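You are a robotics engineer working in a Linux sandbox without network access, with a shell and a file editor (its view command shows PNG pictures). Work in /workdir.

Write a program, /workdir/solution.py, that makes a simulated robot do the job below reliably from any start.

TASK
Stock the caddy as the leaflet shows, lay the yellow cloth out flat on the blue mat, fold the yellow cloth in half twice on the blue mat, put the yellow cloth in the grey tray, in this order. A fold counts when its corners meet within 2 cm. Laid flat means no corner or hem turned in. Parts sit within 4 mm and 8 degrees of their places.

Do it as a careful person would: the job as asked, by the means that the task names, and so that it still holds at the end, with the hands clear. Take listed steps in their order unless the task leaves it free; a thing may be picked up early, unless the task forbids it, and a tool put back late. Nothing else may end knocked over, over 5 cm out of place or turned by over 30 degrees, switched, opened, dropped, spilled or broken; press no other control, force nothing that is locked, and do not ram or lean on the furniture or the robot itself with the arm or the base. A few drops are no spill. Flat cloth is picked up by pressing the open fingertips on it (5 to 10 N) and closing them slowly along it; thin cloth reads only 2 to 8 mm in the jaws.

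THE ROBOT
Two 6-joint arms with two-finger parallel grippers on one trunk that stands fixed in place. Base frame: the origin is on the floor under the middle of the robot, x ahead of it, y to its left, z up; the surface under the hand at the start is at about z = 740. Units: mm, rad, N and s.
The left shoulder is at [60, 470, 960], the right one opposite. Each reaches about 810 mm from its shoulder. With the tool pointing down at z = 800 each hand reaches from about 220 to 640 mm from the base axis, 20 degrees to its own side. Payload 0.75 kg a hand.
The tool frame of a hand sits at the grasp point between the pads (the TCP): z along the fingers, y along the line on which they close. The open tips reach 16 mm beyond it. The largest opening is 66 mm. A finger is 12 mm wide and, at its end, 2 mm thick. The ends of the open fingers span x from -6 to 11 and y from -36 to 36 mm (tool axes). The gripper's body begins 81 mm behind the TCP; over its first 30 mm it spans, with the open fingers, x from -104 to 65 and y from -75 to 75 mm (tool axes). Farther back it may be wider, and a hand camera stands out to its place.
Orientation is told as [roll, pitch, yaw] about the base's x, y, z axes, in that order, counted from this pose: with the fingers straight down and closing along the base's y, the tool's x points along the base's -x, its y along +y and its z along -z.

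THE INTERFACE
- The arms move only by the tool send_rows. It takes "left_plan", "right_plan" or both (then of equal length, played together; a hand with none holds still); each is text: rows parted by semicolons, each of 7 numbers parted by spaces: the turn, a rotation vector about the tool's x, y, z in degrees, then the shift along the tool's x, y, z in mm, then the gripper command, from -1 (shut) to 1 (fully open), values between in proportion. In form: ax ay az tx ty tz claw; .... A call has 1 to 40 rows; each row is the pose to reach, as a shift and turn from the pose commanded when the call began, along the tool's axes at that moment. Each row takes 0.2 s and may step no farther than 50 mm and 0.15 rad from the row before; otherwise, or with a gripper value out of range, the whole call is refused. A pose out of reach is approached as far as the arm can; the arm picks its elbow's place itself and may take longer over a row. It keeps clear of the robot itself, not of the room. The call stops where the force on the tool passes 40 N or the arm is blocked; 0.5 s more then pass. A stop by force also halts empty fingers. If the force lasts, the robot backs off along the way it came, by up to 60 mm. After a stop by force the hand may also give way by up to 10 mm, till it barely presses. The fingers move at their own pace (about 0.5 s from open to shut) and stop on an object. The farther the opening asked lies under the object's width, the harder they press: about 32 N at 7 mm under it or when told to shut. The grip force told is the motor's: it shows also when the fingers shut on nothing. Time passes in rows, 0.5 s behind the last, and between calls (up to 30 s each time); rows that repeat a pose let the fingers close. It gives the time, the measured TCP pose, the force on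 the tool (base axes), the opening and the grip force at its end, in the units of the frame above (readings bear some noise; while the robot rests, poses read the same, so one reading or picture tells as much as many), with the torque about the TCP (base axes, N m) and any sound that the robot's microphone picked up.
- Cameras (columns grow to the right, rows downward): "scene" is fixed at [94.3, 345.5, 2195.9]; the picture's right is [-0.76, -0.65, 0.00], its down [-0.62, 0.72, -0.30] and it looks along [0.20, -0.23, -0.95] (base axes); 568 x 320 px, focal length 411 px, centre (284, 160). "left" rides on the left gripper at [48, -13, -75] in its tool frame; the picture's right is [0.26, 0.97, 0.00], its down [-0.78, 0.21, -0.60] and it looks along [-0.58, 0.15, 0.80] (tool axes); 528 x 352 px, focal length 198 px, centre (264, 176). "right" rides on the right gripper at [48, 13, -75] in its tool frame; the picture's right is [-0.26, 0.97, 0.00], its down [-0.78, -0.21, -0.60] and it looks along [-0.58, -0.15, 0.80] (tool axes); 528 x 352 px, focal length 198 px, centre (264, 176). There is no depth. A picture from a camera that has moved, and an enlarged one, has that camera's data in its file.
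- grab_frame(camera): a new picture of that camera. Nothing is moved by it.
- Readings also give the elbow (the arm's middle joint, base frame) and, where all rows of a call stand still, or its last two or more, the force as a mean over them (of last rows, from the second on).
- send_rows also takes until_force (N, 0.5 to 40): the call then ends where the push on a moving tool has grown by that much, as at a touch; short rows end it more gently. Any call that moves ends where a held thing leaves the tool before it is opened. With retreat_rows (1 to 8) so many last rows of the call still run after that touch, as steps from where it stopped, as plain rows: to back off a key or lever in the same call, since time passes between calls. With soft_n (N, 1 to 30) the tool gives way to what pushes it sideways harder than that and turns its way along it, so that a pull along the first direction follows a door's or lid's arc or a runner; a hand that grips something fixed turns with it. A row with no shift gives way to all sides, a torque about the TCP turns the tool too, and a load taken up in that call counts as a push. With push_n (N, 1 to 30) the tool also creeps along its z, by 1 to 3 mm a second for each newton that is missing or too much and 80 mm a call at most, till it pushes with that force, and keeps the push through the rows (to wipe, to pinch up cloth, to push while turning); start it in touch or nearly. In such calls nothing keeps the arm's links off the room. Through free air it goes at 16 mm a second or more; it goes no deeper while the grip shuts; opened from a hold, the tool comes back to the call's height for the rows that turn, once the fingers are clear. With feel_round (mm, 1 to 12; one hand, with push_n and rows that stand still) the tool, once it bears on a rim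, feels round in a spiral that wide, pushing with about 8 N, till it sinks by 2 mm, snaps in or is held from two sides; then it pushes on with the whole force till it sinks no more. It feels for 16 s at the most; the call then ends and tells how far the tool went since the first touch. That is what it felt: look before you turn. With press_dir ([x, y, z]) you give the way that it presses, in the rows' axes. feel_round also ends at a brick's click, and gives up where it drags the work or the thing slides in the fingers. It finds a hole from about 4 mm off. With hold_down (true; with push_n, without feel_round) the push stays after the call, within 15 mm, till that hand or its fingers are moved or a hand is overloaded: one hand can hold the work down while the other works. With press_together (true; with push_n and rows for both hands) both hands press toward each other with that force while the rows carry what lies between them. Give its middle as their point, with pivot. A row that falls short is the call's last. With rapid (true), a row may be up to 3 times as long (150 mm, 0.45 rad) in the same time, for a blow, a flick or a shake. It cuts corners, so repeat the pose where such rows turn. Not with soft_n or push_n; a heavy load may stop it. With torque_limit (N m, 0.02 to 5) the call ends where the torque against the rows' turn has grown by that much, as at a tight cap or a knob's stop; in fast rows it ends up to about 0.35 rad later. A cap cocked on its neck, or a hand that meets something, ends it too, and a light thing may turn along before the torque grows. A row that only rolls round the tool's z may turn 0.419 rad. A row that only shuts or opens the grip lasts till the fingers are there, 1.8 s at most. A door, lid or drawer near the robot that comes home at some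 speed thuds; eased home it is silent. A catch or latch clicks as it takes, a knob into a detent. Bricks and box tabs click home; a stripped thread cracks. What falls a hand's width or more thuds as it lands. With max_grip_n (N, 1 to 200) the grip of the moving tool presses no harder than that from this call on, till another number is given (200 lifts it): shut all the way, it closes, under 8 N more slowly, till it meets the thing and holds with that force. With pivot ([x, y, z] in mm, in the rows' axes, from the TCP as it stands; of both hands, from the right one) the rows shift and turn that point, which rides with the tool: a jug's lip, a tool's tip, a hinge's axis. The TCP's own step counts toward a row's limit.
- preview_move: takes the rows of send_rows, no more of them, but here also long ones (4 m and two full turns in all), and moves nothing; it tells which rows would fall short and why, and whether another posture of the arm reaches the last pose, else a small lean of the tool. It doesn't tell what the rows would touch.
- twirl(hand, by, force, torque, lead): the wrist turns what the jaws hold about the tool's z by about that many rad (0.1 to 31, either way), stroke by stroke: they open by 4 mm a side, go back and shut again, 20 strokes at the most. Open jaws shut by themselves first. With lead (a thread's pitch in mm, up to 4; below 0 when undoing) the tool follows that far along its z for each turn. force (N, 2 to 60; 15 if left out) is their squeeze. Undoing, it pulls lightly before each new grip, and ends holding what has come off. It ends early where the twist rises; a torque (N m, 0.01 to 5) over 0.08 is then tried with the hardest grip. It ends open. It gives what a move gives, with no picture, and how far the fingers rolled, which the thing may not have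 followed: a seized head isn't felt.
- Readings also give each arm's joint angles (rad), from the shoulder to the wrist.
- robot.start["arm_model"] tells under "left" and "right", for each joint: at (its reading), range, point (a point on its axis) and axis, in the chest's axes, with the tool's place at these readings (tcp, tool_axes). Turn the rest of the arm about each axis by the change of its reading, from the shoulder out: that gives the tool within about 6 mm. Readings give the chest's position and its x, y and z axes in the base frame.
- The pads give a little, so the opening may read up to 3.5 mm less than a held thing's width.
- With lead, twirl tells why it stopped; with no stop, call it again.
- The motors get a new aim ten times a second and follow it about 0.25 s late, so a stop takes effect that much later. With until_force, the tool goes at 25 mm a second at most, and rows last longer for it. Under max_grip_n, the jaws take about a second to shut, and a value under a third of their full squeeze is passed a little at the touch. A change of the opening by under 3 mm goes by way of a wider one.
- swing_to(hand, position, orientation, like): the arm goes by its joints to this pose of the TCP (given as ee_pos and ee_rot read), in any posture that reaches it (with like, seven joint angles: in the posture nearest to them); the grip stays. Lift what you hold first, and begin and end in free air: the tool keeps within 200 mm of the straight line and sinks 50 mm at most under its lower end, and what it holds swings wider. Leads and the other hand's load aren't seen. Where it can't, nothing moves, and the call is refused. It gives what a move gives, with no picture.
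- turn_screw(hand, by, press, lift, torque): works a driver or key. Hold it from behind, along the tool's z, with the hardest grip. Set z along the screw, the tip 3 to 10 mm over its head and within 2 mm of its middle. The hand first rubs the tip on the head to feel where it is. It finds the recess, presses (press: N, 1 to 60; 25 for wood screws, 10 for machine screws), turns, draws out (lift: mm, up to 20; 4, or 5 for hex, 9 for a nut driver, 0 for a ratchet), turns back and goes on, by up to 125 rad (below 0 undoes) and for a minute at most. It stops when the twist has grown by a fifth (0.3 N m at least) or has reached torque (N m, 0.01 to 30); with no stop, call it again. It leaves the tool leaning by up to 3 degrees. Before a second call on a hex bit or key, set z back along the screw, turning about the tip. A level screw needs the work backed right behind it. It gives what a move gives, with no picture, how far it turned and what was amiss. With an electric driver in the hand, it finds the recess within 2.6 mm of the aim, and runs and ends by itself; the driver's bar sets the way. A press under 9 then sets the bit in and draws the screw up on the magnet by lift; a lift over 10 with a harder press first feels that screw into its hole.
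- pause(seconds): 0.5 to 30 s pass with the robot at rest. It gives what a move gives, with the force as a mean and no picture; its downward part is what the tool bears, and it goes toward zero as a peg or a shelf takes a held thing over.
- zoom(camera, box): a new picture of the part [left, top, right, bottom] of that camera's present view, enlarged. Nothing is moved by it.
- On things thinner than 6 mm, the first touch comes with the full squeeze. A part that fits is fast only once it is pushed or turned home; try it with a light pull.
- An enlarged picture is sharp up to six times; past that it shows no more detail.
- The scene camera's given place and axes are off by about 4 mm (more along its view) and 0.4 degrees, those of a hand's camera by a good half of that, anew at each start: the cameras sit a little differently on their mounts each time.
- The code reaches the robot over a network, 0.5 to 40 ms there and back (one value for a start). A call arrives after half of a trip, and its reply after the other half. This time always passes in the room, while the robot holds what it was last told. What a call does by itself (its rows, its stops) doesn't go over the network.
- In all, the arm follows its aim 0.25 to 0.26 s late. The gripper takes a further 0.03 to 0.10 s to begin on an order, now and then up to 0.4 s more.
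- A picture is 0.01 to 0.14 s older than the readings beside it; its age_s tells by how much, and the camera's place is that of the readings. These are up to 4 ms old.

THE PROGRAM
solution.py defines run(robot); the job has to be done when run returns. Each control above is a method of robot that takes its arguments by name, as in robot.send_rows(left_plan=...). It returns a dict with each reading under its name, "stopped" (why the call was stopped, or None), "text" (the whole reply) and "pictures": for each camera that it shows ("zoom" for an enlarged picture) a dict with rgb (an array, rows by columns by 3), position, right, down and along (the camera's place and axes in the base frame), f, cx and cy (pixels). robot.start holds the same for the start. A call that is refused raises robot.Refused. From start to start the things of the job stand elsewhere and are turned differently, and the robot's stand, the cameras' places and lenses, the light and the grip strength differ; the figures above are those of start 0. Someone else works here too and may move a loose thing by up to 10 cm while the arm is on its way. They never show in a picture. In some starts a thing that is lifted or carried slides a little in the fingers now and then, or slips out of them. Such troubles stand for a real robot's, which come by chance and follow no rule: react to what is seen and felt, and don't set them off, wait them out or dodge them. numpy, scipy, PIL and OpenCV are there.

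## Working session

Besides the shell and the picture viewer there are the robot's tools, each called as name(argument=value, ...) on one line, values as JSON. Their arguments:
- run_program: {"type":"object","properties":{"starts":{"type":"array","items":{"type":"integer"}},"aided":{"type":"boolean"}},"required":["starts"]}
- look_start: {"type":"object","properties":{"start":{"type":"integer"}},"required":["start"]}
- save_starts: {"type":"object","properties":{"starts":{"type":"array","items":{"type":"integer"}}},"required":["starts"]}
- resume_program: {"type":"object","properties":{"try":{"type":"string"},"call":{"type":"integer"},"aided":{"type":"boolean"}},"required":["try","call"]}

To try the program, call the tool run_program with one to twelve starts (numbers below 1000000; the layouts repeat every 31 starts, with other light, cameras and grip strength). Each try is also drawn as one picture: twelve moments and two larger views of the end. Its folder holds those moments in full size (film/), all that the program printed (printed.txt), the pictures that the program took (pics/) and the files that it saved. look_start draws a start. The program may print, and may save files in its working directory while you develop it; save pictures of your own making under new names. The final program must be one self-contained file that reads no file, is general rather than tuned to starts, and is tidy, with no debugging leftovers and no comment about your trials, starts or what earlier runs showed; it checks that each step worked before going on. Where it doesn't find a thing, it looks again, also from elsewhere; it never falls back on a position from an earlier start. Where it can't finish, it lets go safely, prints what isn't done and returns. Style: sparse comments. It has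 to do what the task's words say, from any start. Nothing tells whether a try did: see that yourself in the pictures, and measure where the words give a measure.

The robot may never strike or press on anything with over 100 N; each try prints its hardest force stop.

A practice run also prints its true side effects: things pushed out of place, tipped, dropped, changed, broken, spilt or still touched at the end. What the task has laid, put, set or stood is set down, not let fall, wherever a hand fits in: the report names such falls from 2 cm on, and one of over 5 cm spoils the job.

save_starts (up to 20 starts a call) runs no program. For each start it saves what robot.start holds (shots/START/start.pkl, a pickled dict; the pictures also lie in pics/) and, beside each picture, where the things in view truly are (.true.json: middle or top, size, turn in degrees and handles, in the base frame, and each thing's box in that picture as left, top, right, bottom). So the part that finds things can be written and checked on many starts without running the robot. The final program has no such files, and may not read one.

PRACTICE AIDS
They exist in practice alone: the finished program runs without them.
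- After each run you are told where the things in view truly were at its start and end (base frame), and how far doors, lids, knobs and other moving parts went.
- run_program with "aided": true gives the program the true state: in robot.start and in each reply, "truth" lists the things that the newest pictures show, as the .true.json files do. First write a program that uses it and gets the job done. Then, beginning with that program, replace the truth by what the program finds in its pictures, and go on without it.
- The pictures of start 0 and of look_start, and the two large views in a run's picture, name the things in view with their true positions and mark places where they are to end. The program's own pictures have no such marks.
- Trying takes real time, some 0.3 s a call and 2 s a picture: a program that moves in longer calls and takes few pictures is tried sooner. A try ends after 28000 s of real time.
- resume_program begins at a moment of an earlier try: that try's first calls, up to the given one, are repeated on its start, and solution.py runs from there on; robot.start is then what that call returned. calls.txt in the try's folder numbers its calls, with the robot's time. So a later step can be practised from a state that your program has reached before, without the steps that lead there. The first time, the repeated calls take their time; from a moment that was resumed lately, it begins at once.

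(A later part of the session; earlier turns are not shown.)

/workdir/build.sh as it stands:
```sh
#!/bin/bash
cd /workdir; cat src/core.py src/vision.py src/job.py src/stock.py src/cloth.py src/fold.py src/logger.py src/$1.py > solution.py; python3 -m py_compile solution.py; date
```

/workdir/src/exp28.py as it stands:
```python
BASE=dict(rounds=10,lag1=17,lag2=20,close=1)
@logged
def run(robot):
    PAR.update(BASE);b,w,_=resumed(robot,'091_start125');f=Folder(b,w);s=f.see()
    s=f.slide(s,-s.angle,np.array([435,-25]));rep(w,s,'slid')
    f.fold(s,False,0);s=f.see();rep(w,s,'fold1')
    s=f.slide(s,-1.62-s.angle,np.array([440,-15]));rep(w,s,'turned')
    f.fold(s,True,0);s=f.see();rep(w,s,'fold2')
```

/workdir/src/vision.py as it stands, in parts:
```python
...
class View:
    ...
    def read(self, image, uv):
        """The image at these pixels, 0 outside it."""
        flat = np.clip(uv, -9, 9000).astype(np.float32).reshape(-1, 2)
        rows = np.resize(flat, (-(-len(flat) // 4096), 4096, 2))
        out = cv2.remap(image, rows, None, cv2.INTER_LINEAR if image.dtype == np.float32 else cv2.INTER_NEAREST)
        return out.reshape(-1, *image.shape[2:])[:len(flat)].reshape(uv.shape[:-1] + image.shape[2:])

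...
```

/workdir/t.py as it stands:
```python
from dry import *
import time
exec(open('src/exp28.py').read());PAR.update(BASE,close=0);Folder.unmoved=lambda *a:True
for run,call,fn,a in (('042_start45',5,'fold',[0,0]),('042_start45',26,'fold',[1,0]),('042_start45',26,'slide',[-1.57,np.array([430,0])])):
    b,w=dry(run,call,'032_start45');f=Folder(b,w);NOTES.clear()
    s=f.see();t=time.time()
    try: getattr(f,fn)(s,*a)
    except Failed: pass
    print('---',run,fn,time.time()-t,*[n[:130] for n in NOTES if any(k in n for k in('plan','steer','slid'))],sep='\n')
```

```bash
cd /workdir && ./build.sh exp29 && sed -i "s/'slide',\[-1.57,np.array(\[430,0\])\]/'turn_strip',[]/; s/'steer','slid'/'steer','slid','site'/; s/exp28/exp29/" t.py && python t.py 2>&1 | tail -22 | cut -c1-140; cat dg.py
```

```text
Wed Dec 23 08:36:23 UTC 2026
[0] steer room [60, 48] apart inf short [0, 0] end [[0, -6, -2], [0, 0, 0]]
[0] steer room [60, 45] apart inf short [0, 0] end [[0, 4, 1], [3, 3, 2]]
---
042_start45
fold
4.48181939125061
[0] plan 18.77 [('left', [281.0, 34.0], -8, 22, 40), ('right', [276.0, -64.0], 8, 6, 40)]
[0] steer room [39, 34] apart 28.75 short [0, 0] end [[0, -1, 0], [-1, 8, 0]]
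[0] steer room [60, 59] apart 29.85 short [0, 0] end [[0, 0, 0], [0, 0, 0]]
[0] steer room [60, 60] apart 30.02 short [0, 0] end [[0, 0, -3], [-1, -2, -4]]
[0] steer room [60, 60] apart 29.74 short [0, 0] end [[1, 0, -2], [1, -1, -2]]
[0] steer room [60, 60] apart 30.32 short [0, 0] end [[3, -1, -1], [-1, 0, 0]]
[0] steer room [60, 60] apart 32.87 short [0, 0] end [[-4, -2, 3], [4, 2, 1]]
---
042_start45
turn_strip
1.2295169830322266
[0] site 1.73 [445.02  -9.67] 0.00
[0] slid right [0 0 0] [ -4.59  -5.44 -12.3 ]
[0] slid right [0 0 0] [ -4.4   -5.43 -12.36]
[0] slid right [0 0 0] [ -4.4   -5.43 -12.36]
[0] slid right [0 0 0] [ -4.4   -5.43 -12.36]
# dg.py NNN [f|1|2]: digest
import sys,glob,re,numpy as np
def ops(r):
    o=''
    for l in open(r+'/notes.txt'):
        l=re.sub(r'^\[\d+\] ','',l)
        if l.startswith('flaw'):
            v=[float(x) for x in re.findall(r'-?[\d.]+',l)]
            if v[0]<70: o+=' r%d[%s]'%(v[0],' '.join('%d'%x for x in v[5:9]))
        elif l.startswith('DO'): o+=' '+l.split()[1]
        elif l.startswith(('MISSED','PUT','STOPPED')): o+=' '+'_'.join(l.split()[:2-(l[0]!='P')])
        elif l.startswith('====='):
            t=l.split()[1]
            if t=='flatten': o+=' >';continue
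            v=[float(x) for x in re.findall(r'-?[\d.]+',l.split('3d')[1])]
            o+=' |%s'%t+('' if t=='flat' else ' %d/%d'%((max(v[:4]),max(v[4:8])) if t not in('fold1','str1') else (sorted(v[:4])[1],sorted(v[4:8])[1])))
    return o
for r in sorted(glob.glob('runs/%s*'%sys.argv[1])):
    if 'f' in sys.argv[2]: print(r.split('start')[1],ops(r))
    N=[re.sub(r'^\[\d+\] ','',l) for l in open(r+'/notes.txt')]
    for fold in '12':
        if fold not in sys.argv[2]: continue
        for e in [i for i,l in enumerate(N) if l.startswith('===== fold'+fold)]:
            b=max(i for i in range(e) if N[i].startswith('====='));S=[(l.split(' tips')[0],np.array(eval(l.split('tips')[1].split('C')[0])),np.array(eval(l.split(' C ')[1]))) for l in N[b:e] if ' tips ' in l]
            E=[k for k,s in enumerate(S) if s[0]=='end']
            if not E: continue
            t,C=S[E[0]][1:];U=S[0]
            if fold=='1':
                held=[np.linalg.norm(U[2]-p,axis=1).argmin() for p in U[1]];low=sorted(set(range(4))-set(held),key=lambda k:C[k,0])
                print(r.split('start')[1],'F1 tip',[(t[j]-C[low[j]])[:2].tolist() for j in (0,1)],*[' '.join('%d,%d,%d'%(*(s[2][held[j]]-s[2][low[j]])[:2],s[2][held[j],2]-742) for j in (0,1))+' >' for s in S[E[0]+1:]],'Bz',S[-1][2][low,2]-742)
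            else:
                o=np.argsort(U[2][:,0]);near,far=sorted(o[:2]),sorted(o[2:])
                f1=max(i for i in range(b) if N[i].startswith('up tips') and not N[i+1].startswith('gaps'));l=N[f1];T=[np.linalg.norm(np.array(eval(l.split(' C ')[1]))-p,axis=1).argmin() for p in eval(l.split('tips')[1].split('C')[0])]
                near.sort(key=lambda k:k not in T);far.sort(key=lambda k:k in T);K=[far[1]]+near
                print(r.split('start')[1],'F2 tip',(t[1]-C[far[0]])[:2],'drag',(C-U[2])[far[0],:2],*[' '.join('%d,%d,%d'%(*(s[2][k]-s[2][far[0]])[:2],s[2][k,2]-742) for k in K[s is not S[-1]:])+' >' for s in S[E[0]+1:]])
```

run_program(starts=[136,137,138,139,140,141,142,143,155,156,157,158], aided=true)

```text
start 136: the program ran to its end; ended at 640 s after 417 calls; force stops 0; side effects: none; picture: runs/100_start136/film.png
truly, at the start (base frame, mm): cleaning caddy middle [408.0, 172.0, 759.0], turned 61.0 degrees; alcohol dispenser middle [322.0, 373.0, 789.0], turned -158.0 degrees; flux remover can middle [603.0, 479.0, 802.0], turned -138.0 degrees; lacquer bottle middle [726.0, 265.0, 786.0], turned 8.0 degrees; swab tube middle [688.0, 184.0, 792.0], turned -128.0 degrees; flux bottle middle [542.0, 197.0, 790.0], turned 88.0 degrees; solder tube middle [591.0, 240.0, 780.0], turned 151.0 degrees; yellow cloth middle [641.0, -370.0, 755.0], its own corners [[601.0, -399.0, 741.0], [667.0, -452.0, 753.0], [727.0, -295.0, 741.0], [582.0, -342.0, 746.0]], 28% lying open; blue mat top [475.0, -40.0, 742.0], turned -90.0 degrees; clean tray top [408.0, -375.0, 744.0], turned -90.0 degrees; grey tray middle [408.0, -375.0, 750.0], turned -90.0 degrees
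truly, at the end (base frame, mm): cleaning caddy middle [408.0, 172.0, 759.0], turned 61.0 degrees; alcohol dispenser middle [356.0, 134.0, 796.0], turned 173.0 degrees; flux remover can middle [388.0, 192.0, 809.0], turned 136.0 degrees; lacquer bottle middle [416.0, 243.0, 792.0], turned -37.0 degrees; swab tube middle [412.0, 102.0, 800.0], turned 166.0 degrees; flux bottle middle [443.0, 162.0, 797.0], turned 64.0 degrees; solder tube middle [470.0, 213.0, 786.0], turned 143.0 degrees; yellow cloth middle [417.0, -368.0, 748.0], its own corners [[491.0, -312.0, 749.0], [480.0, -336.0, 759.0], [484.0, -286.0, 745.0], [474.0, -292.0, 761.0]], 28% lying open; blue mat top [475.0, -40.0, 742.0], turned -90.0 degrees; clean tray top [409.0, -380.0, 744.0], turned -92.0 degrees; grey tray middle [409.0, -380.0, 750.0], turned -92.0 degrees; leaflet middle [845.0, -39.0, 873.0], turned -90.0 degrees
<run_path>.Failed: the hands cannot get at the cloth

start 137: the program ran to its end; ended at 1008 s after 557 calls; force stops 0; side effects: none; picture: runs/100_start137/film.png
truly, at the start (base frame, mm): cleaning caddy middle [360.0, 319.0, 758.0], turned 120.0 degrees; alcohol dispenser middle [431.0, 597.0, 789.0], turned -102.0 degrees; flux remover can middle [525.0, 367.0, 802.0], turned 30.0 degrees; lacquer bottle middle [596.0, 516.0, 786.0], turned 160.0 degrees; swab tube middle [506.0, 296.0, 792.0], turned 72.0 degrees; flux bottle middle [621.0, 342.0, 790.0], turned 119.0 degrees; solder tube middle [465.0, 464.0, 780.0], turned 126.0 degrees; yellow cloth middle [608.0, -251.0, 756.0], its own corners [[563.0, -282.0, 741.0], [618.0, -332.0, 752.0], [685.0, -167.0, 741.0], [555.0, -215.0, 741.0]], 26% lying open; blue mat top [425.0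, 60.0, 742.0], turned -90.0 degrees; clean tray top [358.0, -275.0, 744.0], turned -90.0 degrees; grey tray middle [358.0, -275.0, 750.0], turned -90.0 degrees
truly, at the end (base frame, mm): cleaning caddy middle [360.0, 319.0, 758.0], turned 120.0 degrees; alcohol dispenser middle [368.0, 254.0, 796.0], turned -156.0 degrees; flux remover can middle [332.0, 311.0, 809.0], turned -34.0 degrees; lacquer bottle middle [303.0, 363.0, 792.0], turned 101.0 degrees; swab tube middle [423.0, 286.0, 799.0], turned 111.0 degrees; flux bottle middle [387.0, 344.0, 796.0], turned 36.0 degrees; solder tube middle [358.0, 394.0, 785.0], turned 157.0 degrees; yellow cloth middle [365.0, -276.0, 749.0], its own corners [[424.0, -225.0, 759.0], [417.0, -210.0, 755.0], [437.0, -206.0, 756.0], [433.0, -203.0, 756.0]], 26% lying open; blue mat top [425.0, 60.0, 742.0], turned -90.0 degrees; clean tray top [358.0, -275.0, 744.0], turned -90.0 degrees; grey tray middle [358.0, -275.0, 750.0], turned -90.0 degrees

start 138: the program ran to its end; ended at 1010 s after 553 calls; force stops 0; side effects: none; picture: runs/100_start138/film.png
truly, at the start (base frame, mm): cleaning caddy middle [335.0, 417.0, 757.0], turned 80.0 degrees; alcohol dispenser middle [383.0, 232.0, 789.0], turned -150.0 degrees; flux remover can middle [557.0, 330.0, 802.0], turned -53.0 degrees; lacquer bottle middle [452.0, 410.0, 786.0], turned -99.0 degrees; swab tube middle [566.0, 34.0, 794.0], turned 178.0 degrees; flux bottle middle [463.0, 266.0, 790.0], turned -80.0 degrees; solder tube middle [603.0, 207.0, 780.0], turned -58.0 degrees; yellow cloth middle [613.0, -383.0, 758.0], its own corners [[576.0, -414.0, 741.0], [634.0, -458.0, 743.0], [700.0, -308.0, 741.0], [555.0, -353.0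, 746.0]], 27% lying open; blue mat top [425.0, -40.0, 742.0], turned -90.0 degrees; clean tray top [358.0, -375.0, 744.0], turned -90.0 degrees; grey tray middle [358.0, -375.0, 750.0], turned -90.0 degrees
truly, at the end (base frame, mm): cleaning caddy middle [335.0, 417.0, 757.0], turned 80.0 degrees; alcohol dispenser middle [298.0, 362.0, 794.0], turned -137.0 degrees; flux remover can middle [309.0, 429.0, 807.0], turned -107.0 degrees; lacquer bottle middle [319.0, 488.0, 791.0], turned 169.0 degrees; swab tube middle [361.0, 352.0, 797.0], turned 62.0 degrees; flux bottle middle [371.0, 418.0, 795.0], turned -62.0 degrees; solder tube middle [382.0, 476.0, 785.0], turned -45.0 degrees; yellow cloth middle [365.0, -376.0, 748.0], its own corners [[443.0, -347.0, 754.0], [430.0, -297.0, 745.0], [429.0, -296.0, 751.0], [432.0, -325.0, 758.0]], 29% lying open; blue mat top [425.0, -40.0, 742.0], turned -90.0 degrees; clean tray top [358.0, -375.0, 744.0], turned -90.0 degrees; grey tray middle [358.0, -375.0, 750.0], turned -90.0 degrees

start 139: the program ran to its end; ended at 713 s after 419 calls; force stops 0; side effects: none; picture: runs/100_start139/film.png
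truly, at the start (base frame, mm): cleaning caddy middle [358.0, 317.0, 757.0], turned -68.0 degrees; alcohol dispenser middle [389.0, 488.0, 789.0], turned 31.0 degrees; flux remover can middle [523.0, 178.0, 804.0], turned -161.0 degrees; lacquer bottle middle [506.0, 268.0, 786.0], turned -18.0 degrees; swab tube middle [640.0, 334.0, 792.0], turned -123.0 degrees; flux bottle middle [454.0, 598.0, 790.0], turned 30.0 degrees; solder tube middle [484.0, 328.0, 780.0], turned -32.0 degrees; yellow cloth middle [599.0, -329.0, 757.0], its own corners [[559.0, -354.0, 740.0], [624.0, -394.0, 754.0], [691.0, -233.0, 741.0], [550.0, -306.0, 744.0]], 22% lying open; blue mat top [425.0, 10.0, 742.0], turned -90.0 degrees; clean tray top [358.0, -325.0, 744.0], turned -90.0 degrees; grey tray middle [358.0, -325.0, 750.0], turned -90.0 degrees
truly, at the end (base frame, mm): cleaning caddy middle [358.0, 316.0, 757.0], turned -68.0 degrees; alcohol dispenser middle [361.0, 381.0, 794.0], turned 12.0 degrees; flux remover can middle [387.0, 320.0, 807.0], turned -168.0 degrees; lacquer bottle middle [409.0, 266.0, 791.0], turned 126.0 degrees; swab tube middle [303.0, 358.0, 797.0], turned -118.0 degrees; flux bottle middle [329.0, 298.0, 795.0], turned 39.0 degrees; solder tube middle [351.0, 242.0, 785.0], turned -67.0 degrees; yellow cloth middle [362.0, -330.0, 749.0], its own corners [[428.0, -246.0, 753.0], [418.0, -270.0, 761.0], [423.0, -266.0, 746.0], [404.0, -247.0, 756.0]], 27% lying open; blue mat top [425.0, 10.0, 742.0], turned -90.0 degrees; clean tray top [358.0, -325.0, 744.0], turned -90.0 degrees; grey tray middle [358.0, -325.0, 750.0], turned -90.0 degrees

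start 140: the program ran to its end; ended at 632 s after 387 calls; force stops 0; side effects: none; picture: runs/100_start140/film.png
truly, at the start (base frame, mm): cleaning caddy middle [317.0, 251.0, 757.0], turned -75.0 degrees; alcohol dispenser middle [564.0, 259.0, 789.0], turned 25.0 degrees; flux remover can middle [462.0, 383.0, 802.0], turned -111.0 degrees; lacquer bottle middle [647.0, 182.0, 786.0], turned -179.0 degrees; swab tube middle [505.0, 176.0, 792.0], turned -67.0 degrees; flux bottle middle [435.0, 220.0, 790.0], turned 11.0 degrees; solder tube middle [576.0, 348.0, 780.0], turned 5.0 degrees; yellow cloth middle [633.0, -447.0, 753.0], its own corners [[577.0, -454.0, 740.0], [606.0, -524.0, 748.0], [757.0, -414.0, 741.0], [594.0, -411.0, 744.0]], 27% lying open; blue mat top [425.0, -90.0, 742.0], turned -90.0 degrees; clean tray top [358.0, -425.0, 744.0], turned -90.0 degrees; grey tray middle [358.0, -425.0, 750.0], turned -90.0 degrees; leaflet middle [755.0, -62.0, 873.0], turned -90.0 degrees
truly, at the end (base frame, mm): cleaning caddy middle [317.0, 251.0, 757.0], turned -75.0 degrees; alcohol dispenser middle [327.0, 316.0, 794.0], turned 18.0 degrees; flux remover can middle [345.0, 252.0, 807.0], turned -151.0 degrees; lacquer bottle middle [362.0, 195.0, 791.0], turned -76.0 degrees; swab tube middle [266.0, 299.0, 797.0], turned -43.0 degrees; flux bottle middle [286.0, 235.0, 795.0], turned 28.0 degrees; solder tube middle [302.0, 178.0, 785.0], turned 28.0 degrees; yellow cloth middle [367.0, -430.0, 749.0], its own corners [[431.0, -352.0, 752.0], [447.0, -404.0, 761.0], [444.0, -390.0, 760.0], [426.0, -366.0, 758.0]], 28% lying open; blue mat top [425.0, -90.0, 742.0], turned -90.0 degrees; clean tray top [358.0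, -425.0, 744.0], turned -90.0 degrees; grey tray middle [358.0, -425.0, 750.0], turned -90.0 degrees; leaflet middle [755.0, -62.0, 873.0], turned -90.0 degrees
<run_path>.Failed: the hands cannot get at the cloth

start 141: the program ran to its end; ended at 591 s after 371 calls; force stops 0; side effects: none; picture: runs/100_start141/film.png
truly, at the start (base frame, mm): cleaning caddy middle [357.0, 138.0, 758.0], turned -87.0 degrees; alcohol dispenser middle [517.0, 249.0, 789.0], turned 45.0 degrees; flux remover can middle [506.0, 18.0, 804.0], turned -148.0 degrees; lacquer bottle middle [538.0, 156.0, 786.0], turned 132.0 degrees; swab tube middle [593.0, 377.0, 792.0], turned -51.0 degrees; flux bottle middle [653.0, 171.0, 790.0], turned 33.0 degrees; solder tube middle [446.0, 397.0, 780.0], turned -171.0 degrees; yellow cloth middle [620.0, -470.0, 755.0], its own corners [[562.0, -480.0, 741.0], [601.0, -548.0, 754.0], [741.0, -442.0, 741.0], [598.0, -422.0, 741.0]], 26% lying open; blue mat top [425.0, -90.0, 742.0], turned -90.0 degrees; clean tray top [358.0, -425.0, 744.0], turned -90.0 degrees; grey tray middle [358.0, -425.0, 750.0], turned -90.0 degrees
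truly, at the end (base frame, mm): cleaning caddy middle [357.0, 138.0, 758.0], turned -87.0 degrees; alcohol dispenser middle [382.0, 199.0, 795.0], turned 30.0 degrees; flux remover can middle [386.0, 133.0, 809.0], turned -178.0 degrees; lacquer bottle middle [389.0, 74.0, 793.0], turned -106.0 degrees; swab tube middle [318.0, 197.0, 798.0], turned -58.0 degrees; flux bottle middle [323.0, 129.0, 797.0], turned 101.0 degrees; solder tube middle [327.0, 70.0, 788.0], turned -166.0 degrees; yellow cloth middle [356.0, -414.0, 749.0], its own corners [[414.0, -328.0, 748.0], [406.0, -343.0, 754.0], [427.0, -379.0, 748.0], [412.0, -330.0, 747.0]], 27% lying open; blue mat top [425.0, -90.0, 742.0], turned -90.0 degrees; clean tray top [358.0, -425.0, 744.0], turned -90.0 degrees; grey tray middle [358.0, -425.0, 750.0], turned -90.0 degrees
<run_path>.Failed: the hands cannot get at the cloth

start 142: the program ran to its end; ended at 1316 s after 714 calls; force stops 1, the hardest at 40 N; side effects: none; picture: runs/100_start142/film.png
truly, at the start (base frame, mm): cleaning caddy middle [408.0, 450.0, 757.0], turned -71.0 degrees; alcohol dispenser middle [630.0, 524.0, 789.0], turned -150.0 degrees; flux remover can middle [704.0, 310.0, 802.0], turned -93.0 degrees; lacquer bottle middle [317.0, 261.0, 786.0], turned 11.0 degrees; swab tube middle [417.0, 99.0, 794.0], turned -24.0 degrees; flux bottle middle [531.0, 101.0, 792.0], turned -18.0 degrees; solder tube middle [769.0, 362.0, 780.0], turned -66.0 degrees; yellow cloth middle [599.0, -357.0, 756.0], its own corners [[552.0, -399.0, 740.0], [623.0, -437.0, 750.0], [680.0, -252.0, 741.0], [542.0, -348.0, 746.0]], 27% lying open; blue mat top [425.0, 10.0, 742.0], turned -90.0 degrees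; clean tray top [358.0, -325.0, 744.0], turned -90.0 degrees; grey tray middle [358.0, -325.0, 750.0], turned -90.0 degrees
truly, at the end (base frame, mm): cleaning caddy middle [409.0, 450.0, 757.0], turned -71.0 degrees; alcohol dispenser middle [416.0, 516.0, 794.0], turned -147.0 degrees; flux remover can middle [438.0, 452.0, 807.0], turned -126.0 degrees; lacquer bottle middle [458.0, 397.0, 791.0], turned 160.0 degrees; swab tube middle [356.0, 495.0, 797.0], turned 27.0 degrees; flux bottle middle [379.0, 433.0, 795.0], turned 43.0 degrees; solder tube middle [398.0, 377.0, 785.0], turned 17.0 degrees; yellow cloth middle [449.0, 1.0, 745.0], its own corners [[333.0, -72.0, 759.0], [322.0, -66.0, 743.0], [587.0, -60.0, 748.0], [589.0, -50.0, 743.0]], 49% lying open; blue mat top [425.0, 10.0, 742.0], turned -90.0 degrees; clean tray top [358.0, -325.0, 744.0], turned -90.0 degrees; leaflet middle [739.0, 45.0, 873.0], turned -89.0 degrees; grey tray middle [358.0, -325.0, 750.0], turned -90.0 degrees

start 143: the program ran to its end; ended at 605 s after 363 calls; force stops 0; side effects: none; picture: runs/100_start143/film.png
truly, at the start (base frame, mm): cleaning caddy middle [357.0, 193.0, 758.0], turned -90.0 degrees; alcohol dispenser middle [500.0, 233.0, 789.0], turned 21.0 degrees; flux remover can middle [635.0, 296.0, 802.0], turned -80.0 degrees; lacquer bottle middle [515.0, 157.0, 786.0], turned -180.0 degrees; swab tube middle [470.0, 350.0, 792.0], turned -146.0 degrees; flux bottle middle [602.0, 184.0, 790.0], turned -152.0 degrees; solder tube middle [331.0, 402.0, 780.0], turned 126.0 degrees; yellow cloth middle [579.0, -457.0, 755.0], its own corners [[561.0, -505.0, 741.0], [600.0, -539.0, 755.0], [650.0, -356.0, 741.0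], [531.0, -437.0, 741.0]], 26% lying open; blue mat top [425.0, -90.0, 742.0], turned -90.0 degrees; clean tray top [358.0, -425.0, 744.0], turned -90.0 degrees; grey tray middle [358.0, -425.0, 750.0], turned -90.0 degrees
truly, at the end (base frame, mm): cleaning caddy middle [357.0, 193.0, 758.0], turned -90.0 degrees; alcohol dispenser middle [383.0, 253.0, 794.0], turned 30.0 degrees; flux remover can middle [385.0, 186.0, 809.0], turned -119.0 degrees; lacquer bottle middle [384.0, 127.0, 793.0], turned -57.0 degrees; swab tube middle [320.0, 253.0, 797.0], turned -158.0 degrees; flux bottle middle [322.0, 186.0, 796.0], turned -127.0 degrees; solder tube middle [322.0, 127.0, 787.0], turned 147.0 degrees; yellow cloth middle [363.0, -421.0, 748.0], its own corners [[429.0, -343.0, 751.0], [429.0, -343.0, 750.0], [424.0, -368.0, 755.0], [414.0, -358.0, 758.0]], 27% lying open; blue mat top [425.0, -90.0, 742.0], turned -90.0 degrees; clean tray top [358.0, -425.0, 744.0], turned -90.0 degrees; grey tray middle [358.0, -425.0, 750.0], turned -90.0 degrees
<run_path>.Failed: the hands cannot get at the cloth

start 155: the program ran to its end; ended at 611 s after 381 calls; force stops 0; side effects: none; picture: runs/100_start155/film.png
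truly, at the start (base frame, mm): cleaning caddy middle [337.0, 392.0, 757.0], turned -90.0 degrees; alcohol dispenser middle [497.0, 369.0, 789.0], turned 37.0 degrees; flux remover can middle [498.0, 217.0, 804.0], turned -12.0 degrees; lacquer bottle middle [482.0, 449.0, 786.0], turned 27.0 degrees; swab tube middle [571.0, 330.0, 792.0], turned 67.0 degrees; flux bottle middle [430.0, 539.0, 790.0], turned 180.0 degrees; solder tube middle [517.0, 121.0, 782.0], turned 8.0 degrees; yellow cloth middle [602.0, -264.0, 756.0], its own corners [[558.0, -303.0, 741.0], [620.0, -352.0, 751.0], [721.0, -196.0, 741.0], [554.0, -226.0, 747.0]], 27% lying open; blue mat top [425.0, 60.0, 742.0], turned -90.0 degrees; clean tray top [358.0, -275.0, 744.0], turned -90.0 degrees; grey tray middle [358.0, -275.0, 750.0], turned -90.0 degrees
truly, at the end (base frame, mm): cleaning caddy middle [337.0, 392.0, 757.0], turned -90.0 degrees; alcohol dispenser middle [364.0, 452.0, 794.0], turned 76.0 degrees; flux remover can middle [366.0, 385.0, 807.0], turned -43.0 degrees; lacquer bottle middle [365.0, 326.0, 791.0], turned 110.0 degrees; swab tube middle [301.0, 452.0, 797.0], turned 78.0 degrees; flux bottle middle [303.0, 384.0, 795.0], turned 165.0 degrees; solder tube middle [303.0, 325.0, 785.0], turned 44.0 degrees; yellow cloth middle [355.0, -263.0, 748.0], its own corners [[400.0, -176.0, 757.0], [419.0, -200.0, 747.0], [423.0, -215.0, 757.0], [408.0, -180.0, 745.0]], 29% lying open; blue mat top [425.0, 60.0, 742.0], turned -90.0 degrees; clean tray top [358.0, -275.0, 744.0], turned -90.0 degrees; grey tray middle [358.0, -275.0, 750.0], turned -90.0 degrees
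<run_path>.Failed: the hands cannot get at the cloth

start 156: the program ran to its end; ended at 546 s after 364 calls; force stops 0; side effects: none; picture: runs/100_start156/film.png
truly, at the start (base frame, mm): cleaning caddy middle [369.0, 323.0, 757.0], turned -94.0 degrees; alcohol dispenser middle [740.0, 273.0, 789.0], turned 45.0 degrees; flux remover can middle [587.0, 228.0, 802.0], turned 25.0 degrees; lacquer bottle middle [573.0, 460.0, 786.0], turned -50.0 degrees; swab tube middle [653.0, 276.0, 792.0], turned 6.0 degrees; flux bottle middle [327.0, 96.0, 792.0], turned 149.0 degrees; solder tube middle [531.0, 203.0, 780.0], turned 97.0 degrees; yellow cloth middle [639.0, -377.0, 756.0], its own corners [[586.0, -391.0, 740.0], [625.0, -458.0, 751.0], [759.0, -335.0, 741.0], [601.0, -328.0, 741.0]], 28% lying open; blue mat top [475.0, -40.0, 742.0], turned -90.0 degrees; clean tray top [408.0, -375.0, 744.0], turned -90.0 degrees; grey tray middle [408.0, -375.0, 750.0], turned -90.0 degrees
truly, at the end (base frame, mm): cleaning caddy middle [370.0, 323.0, 757.0], turned -93.0 degrees; alcohol dispenser middle [400.0, 380.0, 794.0], turned -72.0 degrees; flux remover can middle [398.0, 313.0, 807.0], turned -35.0 degrees; lacquer bottle middle [394.0, 256.0, 791.0], turned 24.0 degrees; swab tube middle [338.0, 384.0, 797.0], turned 9.0 degrees; flux bottle middle [335.0, 317.0, 795.0], turned -155.0 degrees; solder tube middle [332.0, 258.0, 785.0], turned 118.0 degrees; yellow cloth middle [405.0, -381.0, 748.0], its own corners [[465.0, -300.0, 749.0], [457.0, -308.0, 748.0], [465.0, -324.0, 750.0], [467.0, -301.0, 747.0]], 27% lying open; blue mat top [475.0, -40.0, 742.0], turned -90.0 degrees; clean tray top [408.0, -375.0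, 744.0], turned -90.0 degrees; grey tray middle [408.0, -375.0, 750.0], turned -90.0 degrees
<run_path>.Failed: the hands cannot get at the cloth

start 157: the program ran to its end; ended at 660 s after 409 calls; force stops 0; side effects: none; picture: runs/100_start157/film.png
truly, at the start (base frame, mm): cleaning caddy middle [329.0, 331.0, 757.0], turned 68.0 degrees; alcohol dispenser middle [696.0, 247.0, 789.0], turned 134.0 degrees; flux remover can middle [594.0, 375.0, 802.0], turned 178.0 degrees; lacquer bottle middle [501.0, 251.0, 786.0], turned 137.0 degrees; swab tube middle [398.0, 54.0, 794.0], turned 54.0 degrees; flux bottle middle [547.0, 146.0, 790.0], turned -110.0 degrees; solder tube middle [556.0, -46.0, 782.0], turned -19.0 degrees; yellow cloth middle [630.0, -455.0, 755.0], its own corners [[589.0, -497.0, 740.0], [644.0, -541.0, 755.0], [694.0, -354.0, 741.0], [585.0, -426.0, 741.0]], 25% lying open; blue mat top [425.0, -90.0, 742.0], turned -90.0 degrees; clean tray top [358.0, -425.0, 744.0], turned -90.0 degrees; grey tray middle [358.0, -425.0, 750.0], turned -90.0 degrees
truly, at the end (base frame, mm): cleaning caddy middle [329.0, 331.0, 757.0], turned 68.0 degrees; alcohol dispenser middle [282.0, 285.0, 794.0], turned 38.0 degrees; flux remover can middle [306.0, 348.0, 807.0], turned 102.0 degrees; lacquer bottle middle [328.0, 403.0, 791.0], turned 60.0 degrees; swab tube middle [341.0, 261.0, 797.0], turned 69.0 degrees; flux bottle middle [365.0, 324.0, 795.0], turned -104.0 degrees; solder tube middle [388.0, 378.0, 785.0], turned -33.0 degrees; yellow cloth middle [359.0, -418.0, 748.0], its own corners [[413.0, -330.0, 756.0], [415.0, -334.0, 756.0], [426.0, -377.0, 760.0], [416.0, -357.0, 762.0]], 28%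 lying open; blue mat top [425.0, -90.0, 742.0], turned -90.0 degrees; clean tray top [358.0, -425.0, 744.0], turned -90.0 degrees; grey tray middle [358.0, -425.0, 750.0], turned -90.0 degrees
<run_path>.Failed: the hands cannot get at the cloth

start 158: the program ran to its end; ended at 1057 s after 586 calls; force stops 0; side effects: none; picture: runs/100_start158/film.png
truly, at the start (base frame, mm): cleaning caddy middle [363.0, 351.0, 757.0], turned -80.0 degrees; alcohol dispenser middle [621.0, 277.0, 789.0], turned -150.0 degrees; flux remover can middle [510.0, 384.0, 802.0], turned -119.0 degrees; lacquer bottle middle [603.0, 382.0, 786.0], turned 162.0 degrees; swab tube middle [482.0, 142.0, 794.0], turned 99.0 degrees; flux bottle middle [541.0, 144.0, 792.0], turned -13.0 degrees; solder tube middle [509.0, 77.0, 782.0], turned 125.0 degrees; yellow cloth middle [604.0, -382.0, 755.0], its own corners [[565.0, -408.0, 741.0], [613.0, -458.0, 752.0], [699.0, -316.0, 741.0], [567.0, -328.0, 741.0]], 25% lying open; blue mat top [425.0, 10.0, 742.0], turned -90.0 degrees; clean tray top [358.0, -325.0, 744.0], turned -90.0 degrees; grey tray middle [358.0, -325.0, 750.0], turned -90.0 degrees
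truly, at the end (base frame, mm): cleaning caddy middle [364.0, 351.0, 757.0], turned -80.0 degrees; alcohol dispenser middle [379.0, 415.0, 794.0], turned -141.0 degrees; flux remover can middle [393.0, 349.0, 807.0], turned -159.0 degrees; lacquer bottle middle [404.0, 290.0, 791.0], turned -97.0 degrees; swab tube middle [317.0, 404.0, 797.0], turned 123.0 degrees; flux bottle middle [331.0, 338.0, 795.0], turned 30.0 degrees; solder tube middle [342.0, 279.0, 785.0], turned 162.0 degrees; yellow cloth middle [397.0, -26.0, 748.0], its own corners [[435.0, -95.0, 749.0], [469.0, -85.0, 743.0], [470.0, -84.0, 746.0], [457.0, -101.0, 743.0]], 27% lying open; blue mat top [425.0, 10.0, 742.0], turned -90.0 degrees; clean tray top [358.0, -325.0, 744.0], turned -90.0 degrees; grey tray middle [358.0, -325.0, 750.0], turned -90.0 degrees; leaflet middle [778.0, 83.0, 873.0], turned -90.0 degrees
```

```bash
cd /workdir; python dg.py 100 f; grep -c UNJAM runs/100*/notes.txt | tr '\n' ' ' | sed 's/runs.100_start//g; s/.notes.txt//g'; grep -h -E "Failed|Error" runs/100*/notes.txt | cut -c1-150
```

```text
136  > tip MISSED chord hemn r16[12 6 12 2] hem r1[2 8 4 8] stroke r0[1 7 4 3] |flat |fold1 27/21 |turned 287/287 |fold2 37/34 |tray 52/50 >
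137  > tip MISSED chord hemn r42[10 1 2 23] hem r19[15 0 13 8] hemF r7[4 1 23 2] stroke r13[4 1 14 2] hem r15[6 10 14 1] stroke r17[7 3 12 0] hemF r1[3 1 2 26] stroke r1[4 1 3 2] |flat |fold1 24/24 |turned 279/279 > hemn PUT_DOWN tip hemn hemn r11[10 3 10 4] stroke r6[9 3 7 5] |flat |fold1 16/15 |turned 278/278 |fold2 18/16 |tray 24/24
138  > tip chord hemn r29[10 2 10 6] hem r9[10 2 5 4] stroke r10[8 2 5 4] hemF r4[1 7 8 0] stroke r1[2 5 7 1] |flat |fold1 28/28 |turned 272/272 > hemn MISSED hemn chord tip hemn r18[5 11 18 7] hem r0[7 7 15 4] stroke r0[6 6 9 5] |flat |fold1 12/12 |turned 282/282 |fold2 30/26 |tray 52/52
139  > tip chord MISSED hemn r10[6 7 6 15] stroke r10[5 6 6 11] hem r15[1 9 7 8] hemF r1[2 2 4 6] |flat |fold1 14/14 |turned 280/280 |fold2 29/26 |tray 29/27
140  > tip chord hemn r38[13 11 1 7] hem r48[16 30 7 6] hemF r4[17 1 1 7] stroke r4[5 1 2 7] |flat |fold1 18/16 |turned 277/277 MISSED |fold2 38/34 |tray 55/54 >
141  > tip chord hemn r48[123 3 10 5] hem r3[1 12 11 4] stroke r4[0 9 7 5] |flat |fold1 22/22 |turned 277/277 |fold2 35/34 |tray 51/51 >
142  > tip STOPPED MISSED chord hemn r25[7 8 23 3] hem r0[6 1 6 2] |flat |fold1 23/20 |turned 277/277 MISSED MISSED MISSED MISSED |fold2 274/274 > MISSED hemn chord tip tip hemn r27[13 13 14 7] hem r-1[16 5 9 4] stroke r-2[11 6 6 3] hemF r0[7 9 7 1] stroke r0[4 6 6 0] |flat |fold1 16/11 |turned 280/280 MISSED MISSED MISSED MISSED |fold2 265/265
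143  > tip chord hemn r17[5 6 5 11] hem r20[4 4 7 2] hemF r2[3 6 3 1] |flat |fold1 17/15 |turned 286/286 |fold2 18/17 |tray 26/25 >
155  > tip chord hemn r11[3 7 1 3] stroke r7[3 7 1 2] |flat |fold1 17/14 |turned 280/280 PUT_BACK MISSED MISSED |fold2 36/33 |tray 40/38 >
156  > tip chord hemn r7[2 1 1 7] stroke r7[2 0 0 7] |flat |fold1 8/6 |turned 266/266 |fold2 20/20 |tray 23/23 >
157  > tip hemn r37[4 4 7 133] hem r9[5 12 2 18] stroke r13[4 12 2 14] hemF r2[10 3 19 0] stroke r0[7 3 3 0] |flat |fold1 3/3 |turned 284/283 |fold2 27/25 |tray 45/44 >
158  > tip chord tip chord hemn r6[8 6 8 10] stroke r0[3 6 6 1] |flat |fold1 16/16 |turned 281/281 |fold2 49/49 > tip tip hemn MISSED hemn MISSED hemn r47[14 5 8 15] hem r0[2 2 6 4] |flat |fold1 20/10 |turned 280/280 |fold2 36/35
136:0 137:0 138:0 139:1 140:1 141:0 142:10 143:0 155:3 156:0 157:0 158:0     raise Failed('the hands cannot get at the cloth')
<run_path>.Failed: the hands cannot get at the cloth
    raise Failed('the hands cannot get at the cloth')
<run_path>.Failed: the hands cannot get at the cloth
    raise Failed('the hands cannot get at the cloth')
<run_path>.Failed: the hands cannot get at the cloth
    raise Failed('the hands cannot get at the cloth')
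<run_path>.Failed: the hands cannot get at the cloth
    raise Failed('the hands cannot get at the cloth')
<run_path>.Failed: the hands cannot get at the cloth
    raise Failed('the hands cannot get at the cloth')
<run_path>.Failed: the hands cannot get at the cloth
    raise Failed('the hands cannot get at the cloth')
<run_path>.Failed: the hands cannot get at the cloth
```

```bash
cd /workdir; cat > fa.py <<'E'
# fa.py NNN [1|2|t]: fold errors in the cloth's frame (along, left, z)
import sys,glob,re,numpy as np
n=np.linalg.norm
def P(v): return '%3d,%3d'%tuple(np.round(v[:2]))
for r in sorted(glob.glob('runs/%s*'%sys.argv[1])):
    raw=open(r+'/notes.txt').read().split('\n');N=[re.sub(r'^\[\d+\] ','',l) for l in raw];name=r.split('start')[1];T=None
    for e,l in enumerate(N):
        if not re.match('===== (fold|tray)',l): continue
        kind=l[6:11].strip();b=max(i for i in range(e) if N[i].startswith('====='));call=raw[e].split(']')[0][1:]
        S=[(l.split(' tips')[0],np.array(eval(l.split('tips')[1].split('C')[0]),float),np.array(eval(l.split(' C ')[1]),float)) for l in N[b:e] if ' tips ' in l]
        F=np.array(re.findall(r'-?\d+',[l for l in N[:e] if l.startswith('cloth')][-1])[:12],float).reshape(4,3)
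        U=[k for k,s in enumerate(S) if s[0]=='up']
        if not U: continue
        S=S[U[-1]:];M=[s for s in S if s[0]=='mid']
        if kind!='tray':
            if len(M)<4: continue
            t,C=M[-1][1:];a=(t[0]-t[1])[:2];a/=n(a);R=np.array([[a[1],-a[0],0],[a[0],a[1],0],[0,0,1]]);after=[s[2] for s in S[len(M)+1:]]
        if kind=='fold1':
            T=[n(S[0][2]-p,axis=1).argmin() for p in S[0][1]];B=sorted(set(range(4))-set(T),key=lambda k:-C[k,1])
            if '1' in sys.argv[2]: print(name,call,'F1',*['| tip '+P(R@(t[j]-C[B[j]]))+' Bmv '+P(R@(C-M[-2][2])[B[j]])+' '+P(R@(F-C)[B[j]])+' T-B '+P(R@(after[0][T[j]]-after[0][B[j]]))+' > '+P(R@(F[T[j]]-F[B[j]]))+' z%2d/%2d'%(F[B[j],2]-742,F[T[j],2]-742) for j in (0,1)])
        elif kind=='fold2':
            if T is None: T,B=[1,2],[0,3]
            K=[T[0],T[1],B[1]];F0=np.array(re.findall(r'-?\d+',[l for l in N[:e] if l.startswith('cloth')][-2])[:12],float).reshape(4,3)
            if '2' in sys.argv[2]: print(name,call,'F2 T2-B2',P(F0[T[1]]-F0[B[1]]),'B2-tip',P(F0[B[1]]-S[0][1][1]),'| tip',P(R@(t[1]-C[B[0]])),'Bmv',P(R@(F-C)[B[0]]),'| go',*[P(R@(after[0][k]-after[0][B[0]])) for k in K[1:]],'| T1 T2 B2',*[P(R@(F[k]-F[B[0]])) for k in K],'z',(F[[B[0]]+K,2]-742).astype(int))
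            mid2=F
        elif 't' in sys.argv[2]:
            print(name,call,'tray',*['| '+s[0]+' '+' '.join(P(Q@(s[2][k]-s[2][B[0]])) for k in K) for s,Q in ((('f2',0,mid2),R),(S[0],R),*[(s,np.array([[0,1,0],[-1,0,0],[0,0,1]])) for s in S[1:]+[('end',0,F)]])])
E
python fa.py 100 1; python fa.py 100 2; python fa.py 100 t
```

```text
136 367 F1 | tip -45,-28 Bmv   0,  0   6, -2 T-B -34,-26 > -14,-15 z 1/19 | tip -38, 28 Bmv   0,  0   1, -3 T-B   1, 14 >   2, 10 z 9/11
137 387 F1 | tip -42,-25 Bmv   0,  0  -1, -1 T-B -26, -2 > -24, -1 z10/11 | tip -32, 12 Bmv   0,  0   6, -7 T-B -20, -4 >  -9,  0 z14/12
137 507 F1 | tip -31,-11 Bmv  -3, -2   3,  9 T-B  -6,  8 >  -3,  4 z 8/ 9 | tip -50, 25 Bmv  13, -3   2,  2 T-B -44, 13 > -14,  5 z 6/13
138 332 F1 | tip -40,-17 Bmv   1,  1   0, -3 T-B -32, -3 > -28, -1 z10/14 | tip -38, 23 Bmv   0,  0  -3,  2 T-B   2,  8 >   4,  8 z 2/ 1
138 502 F1 | tip -40,-19 Bmv   0,  0  -1,  0 T-B -10, -2 >  -8, -1 z 1/10 | tip -40, 24 Bmv  -1,  1  -5,  0 T-B -11,  9 >  -8,  9 z 1/ 4
139 363 F1 | tip -40,-29 Bmv   2,  1  -1, -1 T-B -17, -3 > -14, -4 z 7/ 9 | tip -42, 21 Bmv   0,  0  -3,  0 T-B -14,  7 >  -7,  7 z 1/10
140 320 F1 | tip -39,-25 Bmv   0,  0  -3,  2 T-B -21, -6 > -15, -5 z11/20 | tip -45, 20 Bmv   0,  0  -1, -2 T-B -10, 14 >  -3,  5 z 1/ 2
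141 315 F1 | tip -44,-24 Bmv   0,  0  29,-13 T-B -14,  6 >  -4, -2 z 6/ 6 | tip -36, 27 Bmv   0, -1   1, -8 T-B  -3, 15 >  -6, 21 z 7/ 3
142 347 F1 | tip -44,-14 Bmv   2,  0   4, -3 T-B -29,  5 > -20,  4 z 2/13 | tip -42, 15 Bmv   0,  0  -5, -3 T-B -10,  2 >  -7,  2 z 3/ 4
142 620 F1 | tip -38,-18 Bmv   0,  0   0,  0 T-B -14, -6 > -10,  2 z 6/ 1 | tip -41, 22 Bmv   0,  0  -3, -1 T-B -28,  7 >  -8,  8 z 6/18
143 313 F1 | tip -35,-26 Bmv   0,  0  -2, -1 T-B  -8, -1 >   0, -2 z 7/10 | tip -40, 24 Bmv   0,  0   0,  0 T-B -25,  3 > -15,  2 z 7/14
155 280 F1 | tip -39,-26 Bmv   0,  0  -3, -1 T-B  -9,  0 >  -6,  0 z 1/11 | tip -38, 28 Bmv   0, -1  -1,  1 T-B -16,  7 > -11,  9 z 4/13
156 308 F1 | tip -40,-20 Bmv   0,  0  -4,  2 T-B  -8, -3 >  -4,  2 z 2/ 3 | tip -38, 24 Bmv   1, -1  -2, -1 T-B -19,  5 >  -4,  5 z 6/10
157 353 F1 | tip -32,-17 Bmv   0,  0  10, -1 T-B -10,  2 >  -1,  3 z14/14 | tip -40, 17 Bmv   0,  0  -3, -3 T-B  -3,  2 >  -2,  1 z 1/ 3
158 356 F1 | tip -38,-25 Bmv   0,  0   5, -4 T-B -23,  4 > -15,  4 z11/13 | tip -36, 25 Bmv   0,  0  -5, -1 T-B   3,  8 >  10, 10 z 9/ 7
158 551 F1 | tip -40,-20 Bmv   0,  0   3,  0 T-B -16,  0 >  -7,  1 z 4/14 | tip -39, 25 Bmv   1, -1  -4,  0 T-B  -2, 10 >   0, 10 z 1/18
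136 400 F2 T2-B2  10, -1 B2-tip -30,-28 | tip -60, 19 Bmv   6,  5 | go -24,-10 -40,  7 | T1 T2 B2  -6,  7 -21,-12 -34, -4 z [ 1 13  3 15]
137 540 F2 T2-B2   2, 15 B2-tip -30,-29 | tip -48, 23 Bmv  -3, -2 | go  -2, 21 -31, 17 | T1 T2 B2   3,  2   2, 18  -6, 14 z [ 6 10  9 16]
138 536 F2 T2-B2   8,  9 B2-tip -32,-33 | tip -43, 22 Bmv  -2,  2 | go -15,  1 -26, -5 | T1 T2 B2   8,  5 -13,  0 -26, -4 z [ 1  5 14 16]
139 399 F2 T2-B2   6,  7 B2-tip -27,-29 | tip -59, 21 Bmv  -4, -2 | go -20,  4 -51, 18 | T1 T2 B2  -1, 20 -18,  2 -26,  4 z [ 6  8  2 17]
140 370 F2 T2-B2  10, -6 B2-tip -36,-26 | tip -50, 21 Bmv   1,  1 | go -31, -1 -54, 10 | T1 T2 B2  -6,  5 -19, -6 -33, -7 z [ 7 10 19 24]
141 354 F2 T2-B2  19,  8 B2-tip -30,-29 | tip -54, 22 Bmv  -3, -9 | go -49, 21 -43,  0 | T1 T2 B2   1, -2 -12,  7 -34, -4 z [1 1 9 7]
143 346 F2 T2-B2   1, 16 B2-tip -28,-30 | tip -57, 19 Bmv  -4, -7 | go -17, 15 -34,  4 | T1 T2 B2  -1, -2  -7, 13 -17,  2 z [ 7  8 13 13]
155 364 F2 T2-B2  20, -2 B2-tip -46,-34 | tip -55, 24 Bmv  -3, -2 | go -23, -9 -52, -4 | T1 T2 B2   5,  7 -22,-10 -33, -6 z [ 1 13  4 15]
156 347 F2 T2-B2   5,  6 B2-tip -25,-31 | tip -45, 33 Bmv  -5, -3 | go   0, 13 -21,  5 | T1 T2 B2   7,  0   2, 10 -18,  5 z [1 2 4 6]
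157 392 F2 T2-B2   3,  3 B2-tip -31,-34 | tip -52, 17 Bmv  -2, -4 | go -31,  2 -47, -1 | T1 T2 B2   4,  1 -18, -1 -25, -2 z [11 11 17 19]
158 389 F2 T2-B2  10, -8 B2-tip -27,-27 | tip -46, 18 Bmv   2,  5 | go -32,-19 -39,-12 | T1 T2 B2   7, 15 -29,-18 -36,-19 z [ 8 10  6 11]
158 584 F2 T2-B2  10,  2 B2-tip -31,-29 | tip -46, 23 Bmv  -1,  0 | go -11, -9 -33, -2 | T1 T2 B2   1,  1 -13,-15 -35, -7 z [1 4 1 7]
136 415 tray | f2  -6,  7 -21,-12 -34, -4 | up  -5,  8 -20,-11 -34, -3 | gate   0,  8 -23, -1 -35, 17 | laid  -7, 10 -26, -7 -51,  4 | end  -6, 10 -26, -7 -50,  4
137 555 tray | f2   3,  2   2, 18  -6, 14 | up   4,  2   3, 20  -9, 14 | gate   4,  1   6, 21  -9, 18 | laid  -3, -4  -7, 16 -24,  9 | end  -3, -4  -7, 16 -22,  9
138 551 tray | f2   8,  5 -13,  0 -26, -4 | up   7,  4 -15,  1 -32, -7 | gate   7,  4 -19,  2 -38, -6 | laid   1,  1 -28, -2 -50,-14 | end   1,  1 -28, -2 -50,-13
139 417 tray | f2  -1, 20 -18,  2 -26,  4 | up  -1, 22 -18,  1 -24,  5 | gate   3, 22 -20,  6 -24, 10 | laid  -2, 24 -21,  5 -25, 10 | end  -1, 24 -20,  5 -24, 10
140 385 tray | f2  -6,  5 -19, -6 -33, -7 | up  -6,  5 -20,-10 -34,-13 | gate  -6,  8 -29, -8 -43,-10 | laid -13,  6 -38,-12 -57,-14 | end -14,  5 -38,-13 -52,-16
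141 369 tray | f2   1, -2 -12,  7 -34, -4 | up   2, -2  -9,  9 -33,  0 | gate   2, -2  -7, 11 -35,  7 | laid   2, -2 -14,  6 -50,-14 | end   2, -2 -13,  6 -49,-15
143 361 tray | f2  -1, -2  -7, 13 -17,  2 | up   0,  0  -8, 13 -17,  2 | gate   1,  0  -8, 15 -21,  6 | laid   0,  0 -15, 16 -25,  6 | end   0,  0 -15, 15 -25,  5
155 379 tray | f2   5,  7 -22,-10 -33, -6 | up   4,  7 -21,-12 -31,-11 | gate   8,  4 -23,  1 -31,  8 | laid   4,  8 -20,-10 -42,-11 | end   4,  8 -20,-11 -35,-15
156 362 tray | f2   7,  0   2, 10 -18,  5 | up   7,  1   1, 10 -16,  3 | gate   7,  2   0, 10 -16,  2 | laid   1,  2  -7, 10 -23,  2 | end   1,  2  -7, 10 -23,  2
157 407 tray | f2   4,  1 -18, -1 -25, -2 | up   4,  2 -17, -2 -25, -4 | gate   5,  2 -20,  0 -38, -9 | laid   5,  2 -23, -1 -43,-11 | end   4,  2 -23, -1 -43,-11
```

```bash
cd /workdir && cat tp.py; python tp.py 260 6 '===== (fold2|tray)' 100
```

```text
# tp.py size cols regex runs... : top views at notes matching regex
from dev import *
import sys,re
S=int(sys.argv[1]);ims=[];H=int(os.environ.get('H',200))
for d in sorted(sum([glob.glob('runs/'+a+'*') for a in sys.argv[4:]],[])):
    T=sorted(int(f[-7:-4]) for f in glob.glob(d+'/top_*.png')+glob.glob(d+'/*/top_*.png'));prev=''
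    for l in open(d+'/notes.txt'):
        if '] DO' in l: prev=l.split()[-1]
        if l[0]=='[' and re.search(sys.argv[3],prev+' '+l.split('] ',1)[-1]):
            c=max(t for t in T if t<=int(l[1:l.index(']')]));p=cv2.imread(glob.glob(d+'/**/top_%03d.png'%c,recursive=True)[0])[...,::-1]
            y=(p[...,0].astype(int)-p[...,2]>70)&(p[...,1]>110);v,u=[int(np.median(a)) for a in np.nonzero(y)];p=cv2.getRectSubPix(p.copy(),(2*H,2*H),(u,v))
            p=cv2.resize(p,(S,S),interpolation=cv2.INTER_AREA);cv2.putText(p,d.split('start')[1]+':%d'%c,(3,14),0,.45,(255,255,255),1);ims.append(p)
save('v/a.png',tile(ims,int(sys.argv[2])))
```

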